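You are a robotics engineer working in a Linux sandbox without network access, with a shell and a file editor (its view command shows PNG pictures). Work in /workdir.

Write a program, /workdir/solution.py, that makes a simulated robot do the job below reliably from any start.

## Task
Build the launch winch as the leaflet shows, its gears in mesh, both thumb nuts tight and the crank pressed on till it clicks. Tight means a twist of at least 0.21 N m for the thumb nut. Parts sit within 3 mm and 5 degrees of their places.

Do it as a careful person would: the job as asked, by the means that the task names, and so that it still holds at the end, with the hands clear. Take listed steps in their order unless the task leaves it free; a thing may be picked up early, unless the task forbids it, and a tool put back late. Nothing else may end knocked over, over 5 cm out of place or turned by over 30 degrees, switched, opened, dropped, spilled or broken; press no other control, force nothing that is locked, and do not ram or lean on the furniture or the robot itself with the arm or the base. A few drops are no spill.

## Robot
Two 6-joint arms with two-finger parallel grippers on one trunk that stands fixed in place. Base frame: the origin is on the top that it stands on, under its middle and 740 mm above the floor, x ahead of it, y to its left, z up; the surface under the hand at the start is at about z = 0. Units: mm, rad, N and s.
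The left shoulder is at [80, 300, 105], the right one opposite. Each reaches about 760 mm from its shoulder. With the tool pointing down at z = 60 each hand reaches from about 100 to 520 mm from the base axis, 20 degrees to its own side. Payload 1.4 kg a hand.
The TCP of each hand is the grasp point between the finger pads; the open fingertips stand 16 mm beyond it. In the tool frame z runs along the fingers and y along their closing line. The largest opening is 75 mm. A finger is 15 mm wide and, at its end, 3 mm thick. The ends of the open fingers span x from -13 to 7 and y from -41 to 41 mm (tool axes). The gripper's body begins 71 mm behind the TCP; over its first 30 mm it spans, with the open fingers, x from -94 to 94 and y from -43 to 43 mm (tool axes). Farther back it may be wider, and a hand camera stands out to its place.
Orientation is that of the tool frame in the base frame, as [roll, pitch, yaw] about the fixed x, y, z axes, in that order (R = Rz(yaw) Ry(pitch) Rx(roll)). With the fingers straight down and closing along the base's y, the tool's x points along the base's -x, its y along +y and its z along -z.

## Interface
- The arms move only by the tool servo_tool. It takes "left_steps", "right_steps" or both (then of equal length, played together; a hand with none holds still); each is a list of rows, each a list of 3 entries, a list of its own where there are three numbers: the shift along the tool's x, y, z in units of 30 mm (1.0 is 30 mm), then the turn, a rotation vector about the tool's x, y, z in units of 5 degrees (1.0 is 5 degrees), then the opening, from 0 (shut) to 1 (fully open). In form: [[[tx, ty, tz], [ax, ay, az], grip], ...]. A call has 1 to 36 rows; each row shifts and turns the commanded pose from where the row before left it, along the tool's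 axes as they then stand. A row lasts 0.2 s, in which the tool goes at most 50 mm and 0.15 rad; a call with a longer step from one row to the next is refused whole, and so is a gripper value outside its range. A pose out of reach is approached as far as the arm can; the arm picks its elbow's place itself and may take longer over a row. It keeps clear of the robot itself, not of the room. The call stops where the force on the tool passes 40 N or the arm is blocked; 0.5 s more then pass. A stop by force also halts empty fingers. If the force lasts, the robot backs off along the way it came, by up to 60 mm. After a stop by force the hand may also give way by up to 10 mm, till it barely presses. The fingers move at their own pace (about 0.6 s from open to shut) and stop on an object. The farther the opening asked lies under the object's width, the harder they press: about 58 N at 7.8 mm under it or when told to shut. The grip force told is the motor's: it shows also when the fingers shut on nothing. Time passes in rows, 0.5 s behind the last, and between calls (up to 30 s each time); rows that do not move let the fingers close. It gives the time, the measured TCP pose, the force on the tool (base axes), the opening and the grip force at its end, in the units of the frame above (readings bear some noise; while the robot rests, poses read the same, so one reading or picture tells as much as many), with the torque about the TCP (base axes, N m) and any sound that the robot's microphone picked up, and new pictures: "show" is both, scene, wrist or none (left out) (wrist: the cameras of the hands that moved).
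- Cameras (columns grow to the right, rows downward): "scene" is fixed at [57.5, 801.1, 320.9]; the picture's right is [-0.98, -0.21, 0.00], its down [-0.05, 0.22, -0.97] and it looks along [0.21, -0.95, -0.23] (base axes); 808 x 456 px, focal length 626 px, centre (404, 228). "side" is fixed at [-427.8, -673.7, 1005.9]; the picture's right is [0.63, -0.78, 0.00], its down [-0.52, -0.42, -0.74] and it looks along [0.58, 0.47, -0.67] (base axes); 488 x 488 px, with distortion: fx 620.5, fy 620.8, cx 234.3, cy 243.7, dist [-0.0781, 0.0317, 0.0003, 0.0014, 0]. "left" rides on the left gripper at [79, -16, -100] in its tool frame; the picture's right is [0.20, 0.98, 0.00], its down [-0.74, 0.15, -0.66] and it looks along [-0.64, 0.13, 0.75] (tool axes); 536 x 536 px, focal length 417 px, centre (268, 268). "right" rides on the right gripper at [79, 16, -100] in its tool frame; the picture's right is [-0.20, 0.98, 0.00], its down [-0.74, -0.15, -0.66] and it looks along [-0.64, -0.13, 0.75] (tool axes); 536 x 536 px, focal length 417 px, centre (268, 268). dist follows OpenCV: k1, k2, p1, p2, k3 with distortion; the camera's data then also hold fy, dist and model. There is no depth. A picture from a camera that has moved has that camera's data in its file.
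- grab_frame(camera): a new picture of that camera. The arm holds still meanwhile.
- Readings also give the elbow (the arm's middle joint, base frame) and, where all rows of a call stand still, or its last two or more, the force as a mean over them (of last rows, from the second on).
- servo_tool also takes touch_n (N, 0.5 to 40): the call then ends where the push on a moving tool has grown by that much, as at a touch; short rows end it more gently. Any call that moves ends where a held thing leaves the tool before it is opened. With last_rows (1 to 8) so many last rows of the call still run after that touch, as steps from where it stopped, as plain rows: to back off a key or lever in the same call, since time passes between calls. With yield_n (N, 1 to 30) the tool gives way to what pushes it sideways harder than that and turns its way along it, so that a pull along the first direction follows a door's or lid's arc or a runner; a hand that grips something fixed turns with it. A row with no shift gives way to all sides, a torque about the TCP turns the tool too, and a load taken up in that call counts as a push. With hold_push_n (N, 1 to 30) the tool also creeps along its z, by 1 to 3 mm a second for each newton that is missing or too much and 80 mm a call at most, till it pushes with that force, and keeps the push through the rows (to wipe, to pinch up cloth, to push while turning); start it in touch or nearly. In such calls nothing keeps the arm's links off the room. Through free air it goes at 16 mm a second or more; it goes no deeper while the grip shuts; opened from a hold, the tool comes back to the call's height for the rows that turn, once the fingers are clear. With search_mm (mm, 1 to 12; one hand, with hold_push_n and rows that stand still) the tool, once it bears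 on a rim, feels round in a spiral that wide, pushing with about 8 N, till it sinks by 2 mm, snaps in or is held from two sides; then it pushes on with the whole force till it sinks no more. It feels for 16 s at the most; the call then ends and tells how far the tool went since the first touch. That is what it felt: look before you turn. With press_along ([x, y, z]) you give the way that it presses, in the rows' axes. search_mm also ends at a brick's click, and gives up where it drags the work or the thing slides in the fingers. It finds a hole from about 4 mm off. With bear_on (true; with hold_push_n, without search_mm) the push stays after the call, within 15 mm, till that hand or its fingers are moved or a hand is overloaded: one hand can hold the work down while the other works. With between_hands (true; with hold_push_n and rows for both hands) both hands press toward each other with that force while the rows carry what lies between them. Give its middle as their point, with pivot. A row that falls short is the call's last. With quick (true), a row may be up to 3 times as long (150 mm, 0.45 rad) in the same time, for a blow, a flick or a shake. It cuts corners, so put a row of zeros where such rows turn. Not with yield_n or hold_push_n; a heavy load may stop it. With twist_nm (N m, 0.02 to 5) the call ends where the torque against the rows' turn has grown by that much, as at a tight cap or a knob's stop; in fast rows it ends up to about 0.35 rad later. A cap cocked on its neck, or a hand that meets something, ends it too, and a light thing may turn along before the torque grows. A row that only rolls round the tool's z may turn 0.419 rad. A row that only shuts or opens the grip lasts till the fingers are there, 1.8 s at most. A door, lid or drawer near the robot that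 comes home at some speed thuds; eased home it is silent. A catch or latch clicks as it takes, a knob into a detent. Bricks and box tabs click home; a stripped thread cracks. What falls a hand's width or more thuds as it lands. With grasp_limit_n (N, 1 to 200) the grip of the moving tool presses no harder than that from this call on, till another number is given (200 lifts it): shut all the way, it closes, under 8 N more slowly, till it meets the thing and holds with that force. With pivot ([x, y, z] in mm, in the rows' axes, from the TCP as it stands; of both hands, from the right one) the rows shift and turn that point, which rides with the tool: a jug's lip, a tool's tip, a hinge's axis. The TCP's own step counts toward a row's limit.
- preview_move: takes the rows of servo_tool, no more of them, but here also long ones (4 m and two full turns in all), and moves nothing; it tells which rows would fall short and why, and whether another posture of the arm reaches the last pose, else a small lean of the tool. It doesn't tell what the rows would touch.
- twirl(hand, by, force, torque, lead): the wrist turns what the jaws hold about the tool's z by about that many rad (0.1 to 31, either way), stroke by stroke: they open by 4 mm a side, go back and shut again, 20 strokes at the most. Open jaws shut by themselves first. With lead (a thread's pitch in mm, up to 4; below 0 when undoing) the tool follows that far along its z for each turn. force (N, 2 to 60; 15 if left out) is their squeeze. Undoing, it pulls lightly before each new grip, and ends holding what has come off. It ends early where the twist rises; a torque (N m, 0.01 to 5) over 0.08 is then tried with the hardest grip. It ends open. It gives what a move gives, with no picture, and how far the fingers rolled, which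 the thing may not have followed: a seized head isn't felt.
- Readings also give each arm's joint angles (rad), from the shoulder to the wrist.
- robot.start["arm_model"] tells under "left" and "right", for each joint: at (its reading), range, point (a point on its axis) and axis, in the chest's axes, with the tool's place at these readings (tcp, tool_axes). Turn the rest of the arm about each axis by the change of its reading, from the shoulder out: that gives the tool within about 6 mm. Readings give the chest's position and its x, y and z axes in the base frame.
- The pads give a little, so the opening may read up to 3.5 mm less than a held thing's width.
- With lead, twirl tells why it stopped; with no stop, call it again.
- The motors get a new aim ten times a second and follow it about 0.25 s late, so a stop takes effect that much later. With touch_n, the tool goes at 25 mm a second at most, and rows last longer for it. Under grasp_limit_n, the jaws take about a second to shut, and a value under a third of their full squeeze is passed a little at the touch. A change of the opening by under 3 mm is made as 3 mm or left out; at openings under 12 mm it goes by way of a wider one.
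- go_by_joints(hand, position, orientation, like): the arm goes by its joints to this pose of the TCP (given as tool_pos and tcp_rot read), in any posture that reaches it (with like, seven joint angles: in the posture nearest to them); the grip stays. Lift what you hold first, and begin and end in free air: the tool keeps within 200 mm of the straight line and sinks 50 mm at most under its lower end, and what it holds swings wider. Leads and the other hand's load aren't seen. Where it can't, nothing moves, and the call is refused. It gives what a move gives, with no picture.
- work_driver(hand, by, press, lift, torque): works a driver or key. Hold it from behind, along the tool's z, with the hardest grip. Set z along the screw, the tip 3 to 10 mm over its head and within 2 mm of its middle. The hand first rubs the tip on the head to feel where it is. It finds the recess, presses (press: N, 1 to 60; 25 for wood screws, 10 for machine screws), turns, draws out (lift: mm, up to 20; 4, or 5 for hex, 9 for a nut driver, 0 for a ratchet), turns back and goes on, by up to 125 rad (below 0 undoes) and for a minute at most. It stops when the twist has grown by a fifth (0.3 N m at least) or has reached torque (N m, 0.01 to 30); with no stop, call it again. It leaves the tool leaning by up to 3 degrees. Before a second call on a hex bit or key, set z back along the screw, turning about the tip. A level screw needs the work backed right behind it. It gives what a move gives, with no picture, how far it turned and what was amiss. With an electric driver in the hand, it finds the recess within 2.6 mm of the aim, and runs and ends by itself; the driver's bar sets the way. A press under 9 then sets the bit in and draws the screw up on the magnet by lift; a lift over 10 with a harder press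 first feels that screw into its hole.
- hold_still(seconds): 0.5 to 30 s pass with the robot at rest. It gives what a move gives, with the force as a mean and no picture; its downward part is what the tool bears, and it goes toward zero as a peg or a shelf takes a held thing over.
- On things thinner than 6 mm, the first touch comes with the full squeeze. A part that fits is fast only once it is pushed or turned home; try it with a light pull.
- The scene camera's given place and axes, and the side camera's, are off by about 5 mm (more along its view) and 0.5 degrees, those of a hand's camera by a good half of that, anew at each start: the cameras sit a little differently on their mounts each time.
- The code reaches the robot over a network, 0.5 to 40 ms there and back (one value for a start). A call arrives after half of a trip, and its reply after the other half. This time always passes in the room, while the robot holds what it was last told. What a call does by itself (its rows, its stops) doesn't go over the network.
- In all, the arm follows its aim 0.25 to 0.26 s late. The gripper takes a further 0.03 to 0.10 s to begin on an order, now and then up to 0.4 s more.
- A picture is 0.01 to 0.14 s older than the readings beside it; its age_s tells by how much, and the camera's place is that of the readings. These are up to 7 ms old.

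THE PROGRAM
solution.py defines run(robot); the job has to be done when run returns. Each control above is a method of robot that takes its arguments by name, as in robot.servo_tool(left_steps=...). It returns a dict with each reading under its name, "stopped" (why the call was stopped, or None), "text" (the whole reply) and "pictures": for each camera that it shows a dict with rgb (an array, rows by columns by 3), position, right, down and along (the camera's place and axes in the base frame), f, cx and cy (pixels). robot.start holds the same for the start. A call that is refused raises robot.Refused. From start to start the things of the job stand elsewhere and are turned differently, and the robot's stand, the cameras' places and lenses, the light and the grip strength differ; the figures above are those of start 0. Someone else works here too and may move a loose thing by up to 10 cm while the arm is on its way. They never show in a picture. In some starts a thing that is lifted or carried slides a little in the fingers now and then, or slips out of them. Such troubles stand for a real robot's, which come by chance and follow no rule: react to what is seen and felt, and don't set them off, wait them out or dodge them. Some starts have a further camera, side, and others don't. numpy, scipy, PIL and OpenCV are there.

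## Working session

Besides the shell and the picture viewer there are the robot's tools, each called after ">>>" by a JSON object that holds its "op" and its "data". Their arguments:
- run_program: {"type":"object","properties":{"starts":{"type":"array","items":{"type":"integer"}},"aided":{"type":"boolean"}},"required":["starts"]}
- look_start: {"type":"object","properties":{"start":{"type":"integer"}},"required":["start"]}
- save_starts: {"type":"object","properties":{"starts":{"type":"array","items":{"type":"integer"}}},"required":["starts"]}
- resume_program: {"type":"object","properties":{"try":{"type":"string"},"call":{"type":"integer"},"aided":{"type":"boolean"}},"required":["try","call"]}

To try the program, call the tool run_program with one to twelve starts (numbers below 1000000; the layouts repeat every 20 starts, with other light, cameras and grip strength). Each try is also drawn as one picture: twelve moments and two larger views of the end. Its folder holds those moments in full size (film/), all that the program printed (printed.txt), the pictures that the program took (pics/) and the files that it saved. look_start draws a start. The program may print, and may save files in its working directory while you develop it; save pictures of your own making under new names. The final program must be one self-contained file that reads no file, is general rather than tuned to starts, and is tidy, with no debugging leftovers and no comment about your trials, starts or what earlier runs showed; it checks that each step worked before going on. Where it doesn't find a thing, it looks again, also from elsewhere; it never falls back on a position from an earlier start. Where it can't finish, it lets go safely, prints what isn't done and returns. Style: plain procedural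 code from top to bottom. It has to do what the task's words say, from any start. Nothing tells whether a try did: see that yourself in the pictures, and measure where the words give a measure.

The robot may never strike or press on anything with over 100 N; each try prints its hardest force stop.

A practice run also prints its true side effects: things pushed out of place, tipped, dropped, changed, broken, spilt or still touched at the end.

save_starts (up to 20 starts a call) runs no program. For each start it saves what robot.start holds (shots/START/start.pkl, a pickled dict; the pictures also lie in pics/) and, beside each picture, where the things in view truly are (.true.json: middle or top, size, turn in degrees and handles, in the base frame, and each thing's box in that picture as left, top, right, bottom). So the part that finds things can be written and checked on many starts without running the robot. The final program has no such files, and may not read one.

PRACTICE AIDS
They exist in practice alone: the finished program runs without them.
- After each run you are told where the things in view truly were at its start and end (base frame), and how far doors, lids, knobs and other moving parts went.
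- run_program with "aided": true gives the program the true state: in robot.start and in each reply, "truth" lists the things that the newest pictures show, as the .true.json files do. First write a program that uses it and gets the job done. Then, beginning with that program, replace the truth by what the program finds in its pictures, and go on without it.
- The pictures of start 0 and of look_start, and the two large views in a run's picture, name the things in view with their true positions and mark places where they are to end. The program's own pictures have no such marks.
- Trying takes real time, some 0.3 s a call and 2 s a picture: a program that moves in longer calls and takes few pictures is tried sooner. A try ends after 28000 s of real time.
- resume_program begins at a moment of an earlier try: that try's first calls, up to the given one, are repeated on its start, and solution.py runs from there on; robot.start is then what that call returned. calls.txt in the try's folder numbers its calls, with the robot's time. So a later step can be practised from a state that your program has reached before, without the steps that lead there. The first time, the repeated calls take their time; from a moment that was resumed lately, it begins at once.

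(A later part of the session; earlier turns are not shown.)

```bash
cd /workdir; cat src/i_plan.py src/j_hands.py
```

```text
# ---------------------------------------------------------------- planning a carry

ANY_WAY, LENGTHWISE = np.arange(0, 360, 15) * DEG, np.array([0, 180]) * DEG


def grip(width, height, beyond, at=0.0, turn=None, headings=ANY_WAY):
    """A place to hold a part by: its width, its axes in the part's, and how far beyond the TCP it lies."""
    return SimpleNamespace(width=width, frame=pose((at, 0, height), 0 * Z if turn is None else turn), beyond=beyond,
                           headings=headings, flat=turn is not None)


GRIPS = {
    'axle': [grip(10, 52, 5), grip(10, 60, 11), grip(10, 42, 11)],
    'pinion': [grip(15.8, 50, 5), grip(10, 75, 11), grip(15.8, 45, 11)],
    'short spacer': [grip(18, 6.3, 11.5)],
    'tall spacer': [grip(18, 11, 8)],
    'blue gear': [grip(16, 33, 5), grip(16, 38, 9)],
    'green gear': [grip(16, 28, 7.5), grip(16, 31, 10)],
    'drum': [grip(38.2, 25.6, 7), grip(38.2, 25.6, 10), grip(30.2, 16, 9)],
    'bridge': [grip(26, 4, beyond, turn=Z * np.pi / 2, headings=LENGTHWISE) for beyond in (8, 11)],
    'nut': [grip(27, 9.4, 9.5)],
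    'crank': [grip(21.4, 11, 8, headings=LENGTHWISE), grip(12.8, 29.5, 11, KNOB),
              *[grip(17, 8.5, 9, turn=X * side * np.pi / 2, headings=LENGTHWISE) for side in (1, -1)]],
}
LEANS, BEST_LEAN = range(-176, 181, 8), 8 * DEG
EITHER_WAY_UP = ('axle', 'short spacer', 'tall spacer')
# From what tilt, in degrees, a part surely settles on its foot when it is let go.
SETTLES = {'blue gear': 48, 'green gear': 52, 'drum': 48, 'nut': 20, 'short spacer': 35, 'tall spacer': 14, 'crank': 10}
GAP, HOVER = 7.0, 24.0
# Beyond these leans the camera shows badly where a part is that is being fitted, which costs so much.
CLEAR_LEANS, UNCLEAR = (-27 * DEG, 46 * DEG), 20.0


def make_goal(T, entry, headings=ANY_WAY, period=0.0, swings=(0,)):
    """Where a part is to go, how far above that it starts to engage, and how it may be turned there.

    headings are turns about its own axis, swings about the upright. If its heading matters,
    period tells after what angle it fits again.
    """
    turns = [inverse(T) @ turned_about(T, T[:3, 3], swing * Z) @ spin(Z, angle) for swing in swings for angle in headings]
    return SimpleNamespace(at=inverse(board_pose()) @ T, entry=entry, turns=np.array(turns), period=period)


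def goal_pose(goal):
    return board_pose() @ goal.at


def plain_pose(part):
    """A part's pose without the turn about its own axis, where that doesn't matter for a grasp."""
    if part.kind in ('bridge', 'crank') or part.pose[2, 2] < -0.9:
        return part.pose
    return aligned(pose(part.pose[:3, 3]), part.pose[:3, 2])


def lean_of(tools):
    return np.arctan2(-tools[..., 2, 0], -tools[..., 2, 2])


def way_out(tools):
    """The direction nearest to straight up in which the open fingers can leave a part."""
    closing = tools[..., :3, 1]
    return unit(Z - closing * closing[..., 2:])


def moved_out(tools, distance):
    tools = tools.copy()
    tools[..., :3, 3] += distance * way_out(tools)
    return tools


def tips_lack(arm, tools, opening, things):
    """How much higher these tool poses have to be for the fingertips to clear what is under them."""
    tips = hand_balls(arm, opening)[:24]
    return np.maximum(1.2 - np.minimum(room_over_ground(tools, tips), room_from(things, tools, tips)), 0)


def awkwardness(arm, stages, opening, things):
    """A cost for each of many tool poses, taken through these stages; inf where out of reach or blocked."""
    balls = hand_balls(arm, opening)
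    tips, rest = balls[balls[:, 2] > 8], balls[balls[:, 2] <= 8]
    joints = [readings_for(arm, tools) for tools in stages]
    slack = np.min([leeway(arm, each) for each in joints], axis=0)
    costs = np.where(slack > JOINT_MARGIN, 0.15 / np.maximum(slack, 0.01), np.inf)
    room, guard = np.full((2, len(costs)), 30.0)
    for tools, each in zip(stages, joints):
        live = np.isfinite(costs)
        if live.any():
            at = tools[live]
            room[live] = np.min([room[live], room_from(things, at, rest), room_over_ground(at, rest),
                                 room_in_bounds(at, rest) + 8], axis=0)
            guard[live] = np.minimum(guard[live], room_from_robot(arm, each[live], opening))
            touching = np.minimum(room_from(things, at, tips), room_over_ground(at, tips)) < 0.2
            costs[np.flatnonzero(live)[touching | (room[live] < 2.5) | (guard[live] < TIGHTEST)]] = np.inf
    costs += sum(setback(arm, tools) for tools in (stages[0], stages[-1])) + np.maximum(20 - guard, 0) ** 2 / 200
    return costs + 6 / np.maximum(room, 1) + np.abs(lean_of(stages[0]) - BEST_LEAN) / (32 * DEG) + 3 * np.abs(stages[0][:, 2, 1])


def best_place(arm, in_hand, width, goal, things):
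    """The cost and the tool's pose for the best way to bring a part, held like this, to its goal."""
    tools = goal_pose(goal) @ goal.turns @ inverse(in_hand)
    tools = tools[(np.abs(tools[:, 2, 1]) < 0.35) & (tools[:, 2, 2] < (0 if goal.entry else -0.55))]
    if not len(tools):
        return np.inf, None
    lack = np.minimum(tips_lack(arm, tools, width + GAP, things), 4.0)
    stages = [shifted(tools, up * Z) for up in np.linspace(0, goal.entry + HOVER, 3 + int(goal.entry / 20))]
    stages[0][:, 2, 3] += lack
    costs = awkwardness(arm, stages, width + GAP, things) + lack / 2
    costs += UNCLEAR * (goal.entry > 0) * ((lean_of(tools) < CLEAR_LEANS[0]) | (lean_of(tools) > CLEAR_LEANS[1]))
    lens = SimpleNamespace(**vars(arm.lens))
    lens.mask = hand_mask(lens, arm, width)
    marks = carry(board_pose(), edges_of('frame', np.eye(4), 500 * Z)[0][::4])
    for i in np.flatnonzero(costs < costs.min() + 2):
        camera = shifted(tools[i], goal.entry * Z) @ camera_mount(arm)
        near = np.linalg.norm(marks - camera[:3, 3], axis=1) < 300
        costs[i] += 20 / (10 + (in_sight(lens, project(lens, camera, marks)) & near).sum())
    return costs.min(), tools[costs.argmin()]


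def best_carry(part, goal, arms=None, but=None):
    """The easiest way for one hand to take a part to its goal, or None."""
    things, plain, best = obstacles(but or part), plain_pose(part), None
    options = [(abs(lean * DEG - BEST_LEAN) / (16 * DEG) * is_level(plain) + 0.6 * min(rank, 1), rank, lean, hold)
               for lean in LEANS for rank, hold in enumerate(GRIPS[part.kind])]
    for least, rank, lean, hold in sorted(options, key=lambda option: option[0]):
        if best and best.cost < least + 0.9:
            break
        tools = plain @ hold.frame @ np.array([tool_turn(yaw, lean * DEG) for yaw in hold.headings]) @ pose(-hold.beyond * Z)
        tools = tools[(tools[:, 2, 2] < -0.5) & (np.abs(tools[:, 2, 1]) < 0.5)]
        for arm in (arms or world.arms.values()) if len(tools) else ():
            lack = tips_lack(arm, tools, hold.width + 2 * GAP, things)
            picks = moved_out(tools, lack[:, None])
            fitting = (lack < 3.5) & (room_from([(part.kind, plain)], picks, hand_balls(arm, hold.width + 3)) > 0.5)
            if not fitting.any():
                continue
            picks, lack = picks[fitting], lack[fitting]
            costs = awkwardness(arm, [moved_out(picks, up) for up in (0, 18, 40)], hold.width + 2 * GAP, things)
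            alike = picks[:, :3, 0] @ tool_now(arm)[:3, 0]
            sight = np.linspace((0, 0, hold.beyond, 0), (*arm.mount[:3, 3] - 40 * Z, 0), 14)[2:-3]
            costs += np.maximum(2 - room_from(things, picks, sight) / 8, 0)
            costs += 0.6 * min(rank, 1) + lack / 4 + 0.2 * (1 - alike) - 0.7 * (alike > np.cos(6 * DEG))
            for i in np.argsort(costs)[:3 if part.kind in ('crank', 'bridge') else 1]:
                if costs[i] < (best.cost if best else np.inf):
                    cost = costs[i] + best_place(arm, inverse(picks[i]) @ plain, hold.width, goal, things)[0]
                    if cost < (best.cost if best else np.inf):
                        best = SimpleNamespace(cost=cost, arm=arm, tool=picks[i], pose=part.pose, hold=hold, goal=goal)
    return best


def plan_carry(part, goal, arms=None, but=None):
    """The best carry; a lying part whose ends are alike is taken to lie whichever way round suits better."""
    plan = best_carry(part, goal, arms, but)
    if part.kind in EITHER_WAY_UP and abs(part.pose[2, 2]) < 0.7:
        twin = new_part(part.kind, part.pose @ pose(2 * middle_of(part.kind), np.pi * X))
        other = best_carry(twin, goal, arms, but or part)
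        if other and (not plan or other.cost < plan.cost):
            plan = other
    return plan


def free_spots(part):
    """Spots on the mat where a part has room round it."""
    spots = np.array([board_pose() @ pose((*xy, BOARD_TOP)) for xy in BOARD_MIDDLE + grid(300, 20)
                      if (np.abs(xy - BOARD_MIDDLE) < BOARD_HALF - 45).all()])
    girth = max(p.radius for p in solids(part.kind)) if part.pose[2, 2] > 0.5 else 30
    return spots[room_from(obstacles(but=part), spots, np.array([[0, 0, 8, girth], [0, 0, 40, girth]])) > 22, :3, 3]


def resting(kind, turn, spot):
    """A part in this orientation with its middle over a spot that it rests on."""
    T = pose(-carry(turn, middle_of(kind))) @ turn
    return shifted(T, spot - carry(T, skin(kind))[:, 2].min() * Z)


def bridge_rest():
    return make_goal(board_pose() @ pose(BRIDGE_REST), 0, (0,), 2 * np.pi)


def standing_stops(kind, spot):
    """Goals for standing a part on a spot: upright, or so little tilted that it settles."""
    stops = [make_goal(pose(spot), 0)]
    if kind in SETTLES:
        headings = np.array([-105, -90, -75, 75, 90, 105]) * DEG if kind == 'crank' else ANY_WAY
        stops.append(make_goal(resting(kind, spin(Y, SETTLES[kind] * DEG), spot), 0, headings, swings=ANY_WAY[::2]))
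    return stops


def lying_stops(part, spot, outward):
    """Goals for laying a part on a spot so that it points another way, or for rolling it off its head."""
    turn = pose(turn=turn_of(plain_pose(part)))
    if turn[2, 2] < -0.8 and part.kind != 'crank':
        return [make_goal(resting(part.kind, spin(Y, TILTS[part.kind][-2] * DEG), spot), 0, swings=ANY_WAY[::2])]
    return [make_goal(resting(part.kind, spin(Z, outward + way - heading(turn[:3, 2])) @ turn, spot), 0,
                      (0,) if part.kind == 'crank' else ANY_WAY) for way in (0, np.pi)]


def cheapest(plans):
    return min(filter(None, plans), key=lambda plan: plan.cost, default=None)


def relay_spots(part, goal):
    """Free spots that are handy between a part and its goal, well apart, the handiest first."""
    def reach(point):
        return np.array([np.linalg.norm((point - arm.points[0])[:2]) for arm in world.arms.values()])

    def stretch(spot):
        ends = place_of(part), goal_pose(goal)[:3, 3]
        return sum(np.maximum(reach(spot), reach(end)).min() + 0.3 * abs(reach(spot)[reach(end).argmin()] - 320)
                   for end in ends) + 0.1 * np.linalg.norm(spot - ends[0])

    spots = []
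    for spot in sorted(free_spots(part), key=stretch):
        if len(spots) < 8 and all(np.linalg.norm(spot - other) > 55 for other in spots):
            spots.append(spot)
    return spots


def best_relay(part, goal):
    """A carry to a free spot from where the part can go on to its goal or is nearer to that; or None."""
    def via(first, onward, otherwise):
        first.cost = first.cost / 2 + (onward.cost if onward else otherwise)
        return first

    if part.kind == 'bridge':
        return plan_carry(part, bridge_rest())
    spots, relays = relay_spots(part, goal), []
    for rank, spot in enumerate(spots if part.kind != 'axle' else ()):
        first = cheapest(plan_carry(part, stop) for stop in standing_stops(part.kind, spot))
        if first:
            relays.append(via(first, plan_carry(new_part(part.kind, pose(spot)), goal, but=part), 60 + rank))
        if rank > 0 and any(relay.cost < UNCLEAR for relay in relays):
            return cheapest(relays)
    for rank, spot in enumerate(spots if part.pose[2, 2] < 0.7 else ()):
        foot = min((arm.points[0] for arm in world.arms.values()), key=lambda point: np.linalg.norm(point - spot))
        for stop in lying_stops(part, spot, heading(spot - foot)):
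            first, there = plan_carry(part, stop), new_part(part.kind, goal_pose(stop))
            onward = [goal] if part.kind == 'axle' else standing_stops(part.kind, spot)
            if first:
                relays.append(via(first, cheapest(plan_carry(there, each, but=part) for each in onward), 70 + rank))
        if rank > 0 and any(relay.cost < 50 for relay in relays):
            break
    return cheapest(relays)
# ---------------------------------------------------------------- taking hold

def centred(in_hand, hold):
    """The axes of the held spot once the fingers have shut on it, and the part's pose in the hand then."""
    T = in_hand @ hold.frame
    T = aligned(T, unit(T[:3, 2] * [1, 0, 1]))
    T[1, 3] = 0
    spot = axes_pose([np.cross(Y, T[:3, 2]), Y, T[:3, 2]], T[:3, 3])
    if hold.flat:
        T = spot @ spin(Z, np.pi * (T[1, 1] < 0))
    return spot, T @ inverse(hold.frame)


def doubt_about(spot, T, spread):
    """The covariance, in a pose's own axes, for shifts and turns of this spread in another spot's axes."""
    M = inverse(T) @ spot
    A = np.kron(np.eye(2), M[:3, :3])
    A[:3, 3:] = np.cross(M[:3, 3], M[:3, :3].T).T
    return A @ np.diag(np.square(spread)) @ A.T


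def slides_seen(view, kind, in_hand, spot, down):
    """The poses that a part has most likely slid or swung to between the fingers."""
    mount = camera_mount(view.arm)
    points, ways = edges_of(kind, in_hand, mount[:3, 3])
    shown = ~hidden_by(kind, in_hand, mount[:3, 3], carry(in_hand, points), -0.15)
    points, ways = (each[shown][::1 + shown.sum() // 130] for each in (points, ways))
    down = unit(down * [1, 0, 1])
    shifts = np.array([way * (down + aside * np.cross(Y, down)) for way in np.arange(-6, 26, 0.8) for aside in np.arange(-3, 4) * 0.06])
    trials = []
    for angle in np.arange(-30, 31, 1.5):
        T = spot @ spin(Y, angle * DEG) @ inverse(spot) @ in_hand
        normals = pixels_and_normals(view, inverse(T) @ mount, points, ways)[1]
        moved = carry(T, points) + shifts[:, None]
        pixels, weights = project(view, mount, moved), before_hand(view, mount, moved) * rarity(normals)
        step = np.linalg.norm(sample(view.tones, pixels + 1.5 * normals) - sample(view.tones, pixels - 1.5 * normals), axis=2)
        scores = (np.minimum(step, 1.0) * weights).sum(1) / (weights.sum(1) + 0.2) - 0.001 * abs(angle)
        trials.append((scores.max(), shifted(T, shifts[scores.argmax()])))
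    return [T for _, T in sorted(trials, key=lambda trial: -trial[0])[:3]]


def measure_held(view):
    """Fits the held part in the picture, also where it has slid in the fingers."""
    held = view.arm.held
    tool, others = view.camera @ inverse(camera_mount(view.arm)), things_in(view, but=held)
    yaw = 0.4 if held.hold.flat else 5

    def fit(start, centre, slide, turn):
        spot, centre = centred(centre, held.hold)
        doubt = doubt_about(spot, centre, (slide, 0.3, slide, 0.4 * DEG, turn * DEG, yaw * DEG))
        T, found = fit_part(view, held.kind, tool @ start, doubt, others, tool @ centre)
        return found, inverse(tool) @ T

    held.found, T = fit(held.pose, held.taken, 1.0, 1.5)
    if held.found < 0.7:
        starts = slides_seen(view, held.kind, held.pose, centred(held.pose, held.hold)[0], -tool[2, :3])
        found, slid = max([fit(start, start, 1.0, 2.0) for start in starts] + [(0, T)], key=lambda each: each[0])
        if found > max(held.found + 0.15, 0.55):
            held.found, held.taken, T = found, slid, slid
    if held.found > 0.45:
        held.pose = T


def look(arm, about=True):
    """Takes a picture and brings what is known of the arm, its load and (if asked) the loose parts up to date."""
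    view = photograph(arm)
    if arm.held:
        measure_held(view)
    view.registered = (world.board_found and (register(view) > 0 or register(view, play=7) > 0)
                       or arm.grey is None and find_board(view))
    if view.registered:
        arm.slip = view.camera @ inverse(true_tool(arm, view.joints) @ camera_mount(arm))
        balance_white(view)
    view.camera = tool_now(arm) @ camera_mount(arm)
    if arm.grey is not None:
        view.paints = paints(view)
        if about:
            see_parts(view)
            see_axles(view)
            if 'axle' in world.astray:
                see_stray_axles(view)
    return view


def held_pose(arm):
    return tool_now(arm) @ arm.held.pose


def seen_again(view, part):
    """The part as a close picture shows it. If the frame is out of sight, its height corrects the arm's."""
    if part.view != view.number and part.kind in COLOUR:
        others = obstacles(but=part)
        fit = fit_lying(view, part.kind, [part.pose], others, covered_by(view, others), 14)
        if fit[0] > LIKELY:
            note_part(view, *fit)
    seen = [other for other in loose_parts(part.kind) if other.view == view.number
            and np.linalg.norm(place_of(other) - place_of(part)) < 130]
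    if not any(other is part for other in seen):
        gone_astray(part.kind, place_of(part))
        if part.view != view.number:
            forget(part)
    if not seen:
        raise Trouble(f'the {part.kind} is not where it was')
    part = min(seen, key=lambda other: np.linalg.norm(place_of(other) - place_of(part)))
    gap = part.pose[2, 3] - laid(view, part.kind, part.pose, obstacles(but=part))[2, 3]
    if not view.registered and abs(gap) < 7:
        view.arm.slip, part.pose = shifted(view.arm.slip, -gap * Z), shifted(part.pose, -gap * Z)
    return part


def reach_down(arm, tool):
    """Brings the open fingers round a part, feeling their way."""
    glide(arm, moved_out(tool, 28))
    for out in (12, 4, 0, 0):
        if miss(arm, tool) > 1.0 and feel(arm, moved_out(tool, out), 4, 9):
            rise(arm, 2.5)
            if miss(arm, tool) > 6:
                raise Trouble('the fingers met something over the part')
            break
    if world.reply[arm.hand + '_contact_force'][2] > 3.5:
        rise(arm, 2)


def close_on(arm, part, hold):
    """Shuts the fingers on a part, a second time if the picture doesn't show it square between them."""
    for last in (False, True):
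        in_hand = centred(inverse(tool_now(arm)) @ part.pose, hold)[1]
        arm.held = SimpleNamespace(kind=part.kind, pose=in_hand, taken=in_hand, hold=hold, found=0.0,
                                   fingers=finger_depths(arm, hold.width))
        set_opening(arm, 0)
        if not holding(arm):
            raise Trouble(f'the {part.kind} is not in the fingers')
        look(arm, about=False)
        if last or arm.held.found + FAINT.get(part.kind, 0) > 0.61:
            return
        set_opening(arm, hold.width + GAP)


def pick_up(part, plan):
    """Takes a part by the planned grasp, after a close look, and lifts it clear."""
    arm, kind = plan.arm, part.kind
    for _ in range(4):
        arm.grip = (plan.hold.width + 2 * GAP + 16) / FULL_OPENING
        travel(arm, moved_out(plan.tool, 40))
        part = seen_again(look(arm), part)
        plan = plan_carry(part, plan.goal, [arm]) if part.kind == kind else None
        if plan is None:
            raise Trouble(f'the {kind} cannot be taken as it lies')
        if miss(arm, moved_out(plan.tool, 40)) < 20:
            break
    else:
        raise Trouble(f'the {kind} does not hold still')
    part.pose, arm.grip = plan.pose, (plan.hold.width + 2 * GAP) / FULL_OPENING
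    reach_down(arm, plan.tool)
    forget(part)
    close_on(arm, part, plan.hold)
    for out, pace in ((18, 6), (22, 12)):
        glide(arm, moved_out(tool_now(arm), out), pace)
    if not holding(arm):
        raise Trouble(f'the {kind} has left the fingers')


def let_go(arm, up):
    """Opens the fingers and lifts the hand clear; the part is taken to be where it was held."""
    part = new_part(arm.held.kind, held_pose(arm))
    set_opening(arm, arm.held.hold.width + GAP)
    arm.held = None
    world.parts.append(part)
    glide(arm, moved_out(tool_now(arm), up), 8)
    return part
```

```bash
cd /workdir; cat src/k_fit.py src/l_fasten.py; cat dbg.py x3.py x4.py
```

```text
# ---------------------------------------------------------------- fitting a part

def tool_over(arm, goal, height, aside=(0, 0)):
    """The tool's pose, near its present one, that has the held part this high over its place."""
    seat = goal_pose(goal)
    T = aligned(held_pose(arm), seat[:3, 2])
    if goal.period:
        T = T @ spin(Z, wrapped(offset(T, seat)[5], goal.period))
    T[:3, 3] = seat[:3, 3] + (*aside, height)
    return T @ inverse(arm.held.pose)


def height_over(arm, goal):
    return held_pose(arm)[2, 3] - goal_pose(goal)[2, 3]


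def off_line(arm, goal, aside=(0, 0)):
    """How far the held part's foot is from being in line with its place, in mm; turns count as well."""
    gap = offset(held_pose(arm), tool_over(arm, goal, height_over(arm, goal), aside) @ arm.held.pose)
    lever = 90 if arm.held.kind == 'bridge' else 35
    return max(np.linalg.norm(gap[:3]), lever * np.linalg.norm(gap[3:]))


def bring(arm, goal):
    """Carries the held part to high over its place; again if it has slid in the fingers meanwhile."""
    for _ in range(4):
        taken = arm.held.taken
        cost, tool = best_place(arm, arm.held.pose, arm.held.hold.width, goal, obstacles())
        if not np.isfinite(cost):
            raise Trouble(f'the {arm.held.kind} cannot be set down as it is held')
        travel(arm, shifted(tool, (goal.entry + HOVER) * Z))
        look(arm, about=False)
        if not holding(arm):
            raise Trouble(f'the {arm.held.kind} has left the fingers')
        if arm.held.taken is taken:
            return


def line_up(arm, goal, aside):
    """Comes down in steps to just over where the part engages, correcting by a picture at each."""
    clearest = 0.0
    for gap, within in ((14, 0), (8, 0), (4.5, 0.7), (3.5, 0.8), (3, 0.9), (2.5, 1.0), (2.5, 1.2), (2.5, 0)):
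        if gap > height_over(arm, goal) - goal.entry + 2 and gap > 5:
            continue
        target = tool_over(arm, goal, goal.entry + gap, aside)
        if gap < 5:
            target = between(tool_over_here(arm, goal, goal.entry + gap), target, 0.75)
        if feel(arm, target, 4, 8):
            rise(arm, 8)
        look(arm, about=False)
        clearest = max(clearest, arm.held.found)
        if off_line(arm, goal, aside) < within:
            break
    if clearest < 0.48:
        raise Trouble(f'the {arm.held.kind} is not to be seen in the fingers')


def tool_over_here(arm, goal, height):
    return shifted(tool_now(arm), (height - height_over(arm, goal)) * Z)


def lower(arm, goal, height, pace, push):
    """Lowers the held part straight down to this height over its place; tells whether it met something first."""
    return feel(arm, tool_over_here(arm, goal, height), pace, push)


def engage(arm, goal):
    """Gets the held part into its hole or onto its shaft, trying a little aside if it stays on the rim.

    Where the rim is felt higher than it was seen, the goal is taken to be that much higher.
    """
    depth = min(6.0, goal.entry)
    for aside in [(0, 0), (0, 0), (1.2, 0), (-0.6, 1.1), (-0.6, -1.1), (0, 0), (0.6, 1.1), (0.6, -1.1), (-1.2, 0)]:
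        line_up(arm, goal, aside)
        lower(arm, goal, goal.entry - depth - 1, 1.5, 6)
        look(arm, about=False)
        if height_over(arm, goal) < goal.entry - 0.58 * depth:
            return
        goal.at = shifted(goal.at, np.clip(height_over(arm, goal) - goal.entry - 1, 0, 3) * Z)
        rise(arm, 11, 6)
        look(arm, about=False)
    raise Trouble(f'the {arm.held.kind} does not go in')


def wiggle(arm, angle):
    """Turns the held part to and fro about its own axis."""
    part, tool = held_pose(arm), tool_now(arm)
    turns = [turned_about(tool, part[:3, 3], part[:3, 2] * angle * share) for share in (0.5, 1, 0.5, 0, -0.5, -1, -0.5, 0)]
    send(arm, rows_to(arm, turns, 1.0), twist_nm=0.8)


def slide_home(arm, goal):
    """Lowers an engaged part till it sits, working it to and fro where it sticks."""
    for attempt in range(7):
        if height_over(arm, goal) > 13:
            lower(arm, goal, 11, 4, 12)
        lower(arm, goal, -3, 1.5, 7)
        look(arm, about=False)
        lack = tips_lack(arm, tool_over_here(arm, goal, 0)[None], arm.held.hold.width, obstacles())[0]
        near_enough = 5.0 if arm.held.kind == 'crank' else max(1.8 + np.clip(lack - 1, 0, 4), 3.5 * (attempt > 1))
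        if height_over(arm, goal) < near_enough:
            rise(arm, 1.5)
            return
        rise(arm, 2)
        wiggle(arm, (1 if arm.held.kind == 'bridge' else 7) * DEG)
    raise Trouble(f'the {arm.held.kind} does not go home')


def put_down(arm, goal):
    """Sets the held part down on a free spot."""
    bring(arm, goal)
    if not lower(arm, goal, 8, 4, 8):
        lower(arm, goal, -6, 1.5, 5)
    rise(arm, 1)
    part = let_go(arm, 40)
    gone_astray(part.kind, place_of(part))
    look(arm)


def set_aside(arm):
    """Sets the held part down on the mat, as nearly upright as the grip allows."""
    held = new_part(arm.held.kind, held_pose(arm))
    spots = sorted(free_spots(held), key=lambda spot: np.linalg.norm(spot - place_of(held))
                   + 2 * abs(np.linalg.norm((spot - arm.points[0])[:2]) - 300))
    upright, hanging = aligned(held.pose, Z), aligned(tool_now(arm), -Z) @ arm.held.pose
    if held.kind == 'bridge':
        goals = [bridge_rest()]
    else:
        goals = [make_goal(resting(held.kind, pose(turn=turn_of(between(upright, hanging, share))), spot), 0, (0,), swings=ANY_WAY)
                 for share in (0, 0.25, 0.5, 0.75, 1) for spot in spots[:24:4]]
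    for goal in goals:
        if np.isfinite(best_place(arm, arm.held.pose, arm.held.hold.width, goal, obstacles())[0]):
            return put_down(arm, goal)
    raise Trouble(f'there is no room to set the {held.kind} down')


def lift_out(arm, by):
    """Lifts the hand straight up, as far as it reaches and nothing holds it back."""
    for _ in range(int(by / 15) + 1):
        tool = shifted(tool_now(arm), 15 * Z)
        if leeway(arm, readings_for(arm, tool)[0]) < 0.02 or send(arm, rows_to(arm, [tool], 5), touch_n=20):
            return
# ---------------------------------------------------------------- the nuts and the crank

PITCH, NUT_WIDTH, THREAD = 1.25, 27.0, 8.0
TWIST = 0.42
HUB_TOP, SNAP = 17.1, 2.0


def round_nut(seat, height, yaws):
    """The tool's poses for holding a nut that is this high over its seat."""
    return np.array([pose(seat + (height + 18.5) * Z) @ tool_turn(yaw, 0) for yaw in np.atleast_1d(yaws)])


def best_sweep(nut, seat):
    """The arm that can turn farthest round a nut, and its headings from a stroke's start to its end."""
    yaws, sweeps = np.arange(720, 0, -7.5) * DEG, []
    for arm in world.arms.values():
        stages = [round_nut(seat, height, yaws) for height in (0, 12, 30)]
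        costs = awkwardness(arm, stages, NUT_WIDTH + 2 * GAP, obstacles(but=nut))
        for count in (21, 17, 13, 9):
            worst = np.lib.stride_tricks.sliding_window_view(costs, count).max(1)
            sweeps.append((worst.min() - count / 3 + arm.parked, arm, yaws[worst.argmin():][:count]))
    cost, arm, yaws = min(sweeps, key=lambda sweep: sweep[0])
    if not np.isfinite(cost):
        raise Trouble('the nut is out of reach')
    return arm, yaws


def twist_felt(arm):
    return world.reply[arm.hand + '_wrist_torque'][2]


def grip_nut(arm, tool, opening):
    """Brings the open fingers round the nut and closes them."""
    for _ in range(3):
        if miss(arm, tool) > 2:
            glide(arm, tool, 6)
    if abs(set_opening(arm, opening) - NUT_WIDTH + 1.5) > 3:
        raise Trouble('the nut is not between the fingers')


def tighten(arm, free):
    """Turns the gripped nut on, a little at a time, till the twist beyond the free one is enough; tells whether it is."""
    twists = []
    for _ in range(22):
        send(arm, [row(arm, np.r_[0, 0, 0, 0, 0, 2.5 * DEG]), row(arm), row(arm)])
        twists.append(twist_felt(arm) - free)
        if len(twists) > 2 and np.mean(twists[-2:]) > TWIST:
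            return True
    return np.mean(twists[-5:]) > 0.7 * TWIST


def screw_down(nut):
    """Turns a nut down its stud, stroke by stroke, and tightens it."""
    seat = carry(board_pose(), (0, nut.step.y, nut.step.seat - THREAD))
    arm, yaws = best_sweep(nut, seat)
    height, free, seated = nut.pose[2, 3] - seat[2], [0.04], False
    arm.grip = (NUT_WIDTH + 2 * GAP) / FULL_OPENING
    travel(arm, round_nut(seat, height + 24, yaws[0])[0])
    look(arm, about=False)
    if feel(arm, round_nut(seat, height + 8, yaws[0])[0], 4, 8) or feel(arm, round_nut(seat, height, yaws[0])[0], 3, 8):
        raise Trouble('the fingers met something over the nut')
    for stroke in range(round(2.5 * THREAD / PITCH * 2 * np.pi / np.ptp(yaws))):
        if (stroke % 4 == 0 or seated) and check_place(look(arm, about=False), nut):
            seat = carry(board_pose(), (0, nut.step.y, nut.step.seat - THREAD))
            height = (height + nut.pose[2, 3] - seat[2]) / 2
        seated &= height < 2
        grip_nut(arm, round_nut(seat, height, yaws[0])[0], 0 if seated else NUT_WIDTH - 3.5)
        before, tight = tool_now(arm), seated and tighten(arm, np.median(free))
        if not seated:
            seated = bool(send(arm, rows_to(arm, round_nut(seat, height - 0.3, yaws[1:]), 12), twist_nm=0.16))
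            free += [] if seated else [twist_felt(arm)]
        turned = offset(before, tool_now(arm))[5]
        height = max(height - turned * PITCH / (2 * np.pi), 0)
        nut.pose[2, 3] = seat[2] + height
        set_opening(arm, NUT_WIDTH + 2 * GAP)
        if tight:
            return rise(arm, 30)
        back = yaws[yaws > yaws[0] - max(turned, 0.01)][::-1]
        send(arm, rows_to(arm, round_nut(seat, height, back), 12) + [row(arm)])
    raise Trouble('the nut does not get tight')


def press_home(crank):
    """Presses on the crank's hub with shut fingers till it clicks."""
    top = carry(board_pose(), (0, crank.step.y, crank.step.seat + HUB_TOP))
    tools = np.array([pose(top) @ tool_turn(yaw, lean * DEG) @ pose((-0.7, 0, -15)) for yaw in ANY_WAY for lean in (0, 8)])
    options = [(cost + arm.parked + abs(tool[2, 0]) * 5, arm, tool) for arm in world.arms.values() for cost, tool
               in zip(awkwardness(arm, [shifted(tools, up * Z) for up in (4, 20, 40)], 0, obstacles()), tools)]
    cost, arm, tool = min(options, key=lambda option: option[0])
    if not np.isfinite(cost):
        raise Trouble('the crank is out of reach')
    world.sounds = ''
    travel(arm, shifted(tool, 40 * Z))
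    set_opening(arm, 0)
    for push in (24, 33):
        for up in (18, 8, 4):
            look(arm, about=False)
            feel(arm, shifted(tool, up * Z), 4, 8)
        feel(arm, shifted(tool_now(arm), -36 * Z), 1.5, push)
        rise(arm, shifted(tool, 36 * Z)[2, 3] - tool_now(arm)[2, 3], 8)
        if 'snap' in world.sounds or 'click' in world.sounds:
            crank.pose[2, 3] = top[2] - HUB_TOP - SNAP
            return
    raise Trouble('the crank does not click')
# ---- dev hook
import pickle, copy, time, traceback, os, zlib, resource
_log = open('log.z', 'wb')
def keep(e): pickle.dump(zlib.compress(pickle.dumps(e), 1), _log); _log.flush()
np.set_printoptions(suppress=True, linewidth=200, precision=2)
class Logger:
    def __init__(s, robot):
        s.robot = robot; s.start = robot.start; s.Refused = robot.Refused; s.n = 0; s.first = 0; keep(dict(start=robot.start))
    def __getattr__(s, name):
        f = getattr(s.robot, name)
        def g(**k):
            snap = snapshot() if k.get('show') == 'wrist' else None
            t = time.time(); r = f(**k); s.n += 1
            if 'heard' in r.get('text', ''): say('   HEARD', r['text'][r['text'].index('heard'):][:60].replace('\n', ' '))
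            slim = dict(r, pictures={c: {a: b for a, b in p.items() if a != 'rgb'} for c, p in r.get('pictures', {}).items()})
            keep(dict(n=s.n, m=s.n - s.first, name=name, args=k, reply=slim, snap=snap, real=time.time() - t))
            return r
        return g
_trace = open('trace.txt', 'w')
def say(*a): print('#%d' % world.robot.n, *a, file=_trace, flush=True)
def snapshot(): return pickle.dumps({k: v for k, v in vars(world).items() if k not in ('robot', 'reply')})
def mark(name):
    keep(dict(mark=world.robot.n, name=name, snap=snapshot())); say('MARK', name, 'clock %.0f' % world.reply['clock'])
def rel(T):
    B = inverse(board_pose()) @ T
    return '[%.1f %.1f %.1f | %.1f %.1f yaw %.1f]' % (*B[:3, 3], *(np.arcsin(B[:2, 2]) / DEG), heading(B[:3, 0]) / DEG)
def forces(arm):
    r = world.reply; return 'F%s w%.1f' % (np.round(r[arm.hand + '_contact_force'], 1), r[arm.hand + '_grip_width'])
def traced(name, after):
    f = globals()[name]
    def g(*a, **k):
        t = time.time()
        try: r = f(*a, **k)
        except Trouble as e: say('  !', name, e); raise
        except (ValueError, cv2.error): say('  ! BUG', traceback.format_exc()); raise
        after(r, time.time() - t, *a, **k); return r
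    globals()[name] = g
def _look(v, t, arm, *a, **k):
    h = arm.held
    say('look', arm.hand[0], 'pic', v.number, 'reg' if v.registered else 'NOREG', 'slip', offset(true_tool(arm, v.joints), tool_now(arm))[:3],
        *(('held %.2f' % h.found, rel(held_pose(arm)), 'inhand', offset(h.taken, h.pose) / np.r_[1, 1, 1, DEG, DEG, DEG]) if h else ('tool', rel(tool_now(arm)))), '%.1fs' % t)
def _glide(r, t, arm, tool, *a, **k):
    say('  glide err', (tool_now(arm)[:3, 3] - tool[:3, 3]), '%.1fdeg' % (np.linalg.norm(offset(tool, tool_now(arm))[3:]) / DEG), rel(held_pose(arm)) if arm.held else '', forces(arm))
def _feel(r, t, arm, tool, pace, push):
    say('  feel', pace, push, 'TOUCH(%s)' % world.reply['stopped'][:60] if r else '', 'err', (tool_now(arm)[:3, 3] - tool[:3, 3]), '%.1fdeg' % (np.linalg.norm(offset(tool, tool_now(arm))[3:]) / DEG), rel(held_pose(arm)) if arm.held else '', forces(arm))
traced('look', _look); traced('glide', _glide); traced('feel', _feel)
for _n in ('wiggle',): traced(_n, lambda r, t, arm, *a, _n=_n: say(' ', _n, world.reply['stopped'], rel(held_pose(arm)), forces(arm)))
for _n in ('pick_up', 'bring', 'engage', 'slide_home', 'put_down'): traced(_n, lambda r, t, *a, _n=_n: mark(_n))
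traced('best_relay', lambda r, t, *a: say('relay', r and (r.arm.hand, '%.1f' % r.cost, rel(goal_pose(r.goal))), '%.1fs' % t))
traced('follow', lambda r, t, arm, tool: say('follow', arm.hand[0], rel(tool), 'miss %.1f' % miss(arm, tool), forces(arm)))
traced('plan_carry', lambda p, t, part, *a, **k: say('plan', part.kind, rel(part.pose), p and '%s cost %.1f lean %.0f' % (p.arm.hand, p.cost, np.arctan2(-p.tool[2, 0], -p.tool[2, 2]) / DEG), '%.1fs' % t) if 'but' not in k else None)
traced('set_opening', lambda r, t, arm, o: say('  opening', o, forces(arm)))
def print(*a, **k):
    import builtins
    builtins.print(*(a if k else [' '.join(map(str, a)).replace('Trying again: ', '').replace('the arm was stopped: stopped in', '')[:70]]), **k)
def run(robot):
    L = Logger(robot); t0 = time.time(); world.robot = L
    try:
        if 'RESUME' in globals():
            f = open('/workdir/runs/%s/log.z' % RESUME[0], 'rb')
            while f.peek(1):
                e = pickle.loads(zlib.decompress(pickle.load(f)))
                if e.get('mark') == RESUME[1]: snap = e['snap']
            vars(world).update(pickle.loads(snap)); world.reply = robot.start; L.n = L.first = RESUME[1]
        else: begin(L)
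        job()
    except Exception: say(traceback.format_exc()); print(traceback.format_exc()[-300:])
    print('real %.0f cpu %.0f MB %.0f calls %d clock %.0f' % (time.time() - t0, time.process_time(), resource.getrusage(0).ru_maxrss / 1024, L.n, world.reply['clock']))
LAST = 13
traced('check_place', lambda r, t, view, part, *a: say('check', part.kind, r, '%.2f' % part.merit, rel(part.pose)))
traced('tighten', lambda r, t, arm, free: say('tighten', r, free, twist_felt(arm)))
traced('grip_nut', lambda r, t, arm, *a: say('  grip_nut', rel(tool_now(arm)), twist_felt(arm)))
traced('set_in', lambda r, t, step: mark('set_in'))
traced('do_step', lambda r, t, step: None)
traced('recover', lambda r, t: mark('recovered'))
def job():
    if not hasattr(world, 'done'):
        persist(get_bearings); persist(survey); world.done = 0; mark('survey')
        for p in world.parts: say(p.kind, round(p.merit, 2), rel(p.pose))
    for p in world.parts:
        if p.step: p.step = next(s for s in STEPS if (s.kind, s.y) == (p.step.kind, p.step.y))
    for step in STEPS[world.done:LAST]:
        say('=== STEP', step.kind, step.y)
        persist(do_step, step)
        world.done += 1; mark('done')
    persist(clear_away)
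    print('ALL DONE')
exec(open('/workdir/x3.py').read())
_dice = np.random.default_rng(int(time.time() * 1000) % 100000 + os.getpid())
_send, _bring, _engage, _dropped = send, bring, engage, set()
def bring(arm, goal):
    global send
    p = 0.35 if arm.held.kind in ('axle', 'nut') else 0.6
    key = (world.done, goal.entry > 0)
    if key not in _dropped and _dice.random() < p * (1 if goal.entry else 0.5):
        def dropping(arm, rows, **o):
            global send
            if not arm.held: return _send(arm, rows, **o)
            send = _send; k = int(_dice.integers(2, max(len(rows) - 1, 3))); g = (arm.held.hold.width + 14) / 75
            _send(arm, rows[:k] + [[r[0], r[1], g] for r in rows[k:k + 2]] + [[[0, 0, 0], [0, 0, 0], g]] * 2 + [row(arm)] * 3)
            say('DROP', arm.held.kind, rel(held_pose(arm)), 'row', k, 'of', len(rows))
            return 'DROP'
        send = dropping
    _dropped.add(key)
    try: return _bring(arm, goal)
    finally: send = _send
def engage(arm, goal):
    if arm.held.kind in ('nut', 'crank') and ('s', world.done) not in _dropped:
        _dropped.add(('s', world.done)); a = _dice.uniform(0, 6.28)
        line_up(arm, goal, (2.5 * np.cos(a), 2.5 * np.sin(a)))
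        lower(arm, goal, goal.entry - 5, 1.5, 6); look(arm, about=False)
        t = world.reply['clock']
        send(arm, [row(arm)] * 2, hold_push_n=8, search_mm=4, press_along=[float(v) for v in -tool_now(arm)[2, :3]])
        say('SEARCH %.1fs' % (world.reply['clock'] - t), rel(held_pose(arm)), forces(arm), world.reply['stopped'], world.reply['text'][:300].replace('\n', ' '))
        look(arm, about=False)
        if height_over(arm, goal) < goal.entry - 0.58 * min(6.0, goal.entry): return mark('engage')
        rise(arm, 11, 6); look(arm, about=False)
    return _engage(arm, goal)
```

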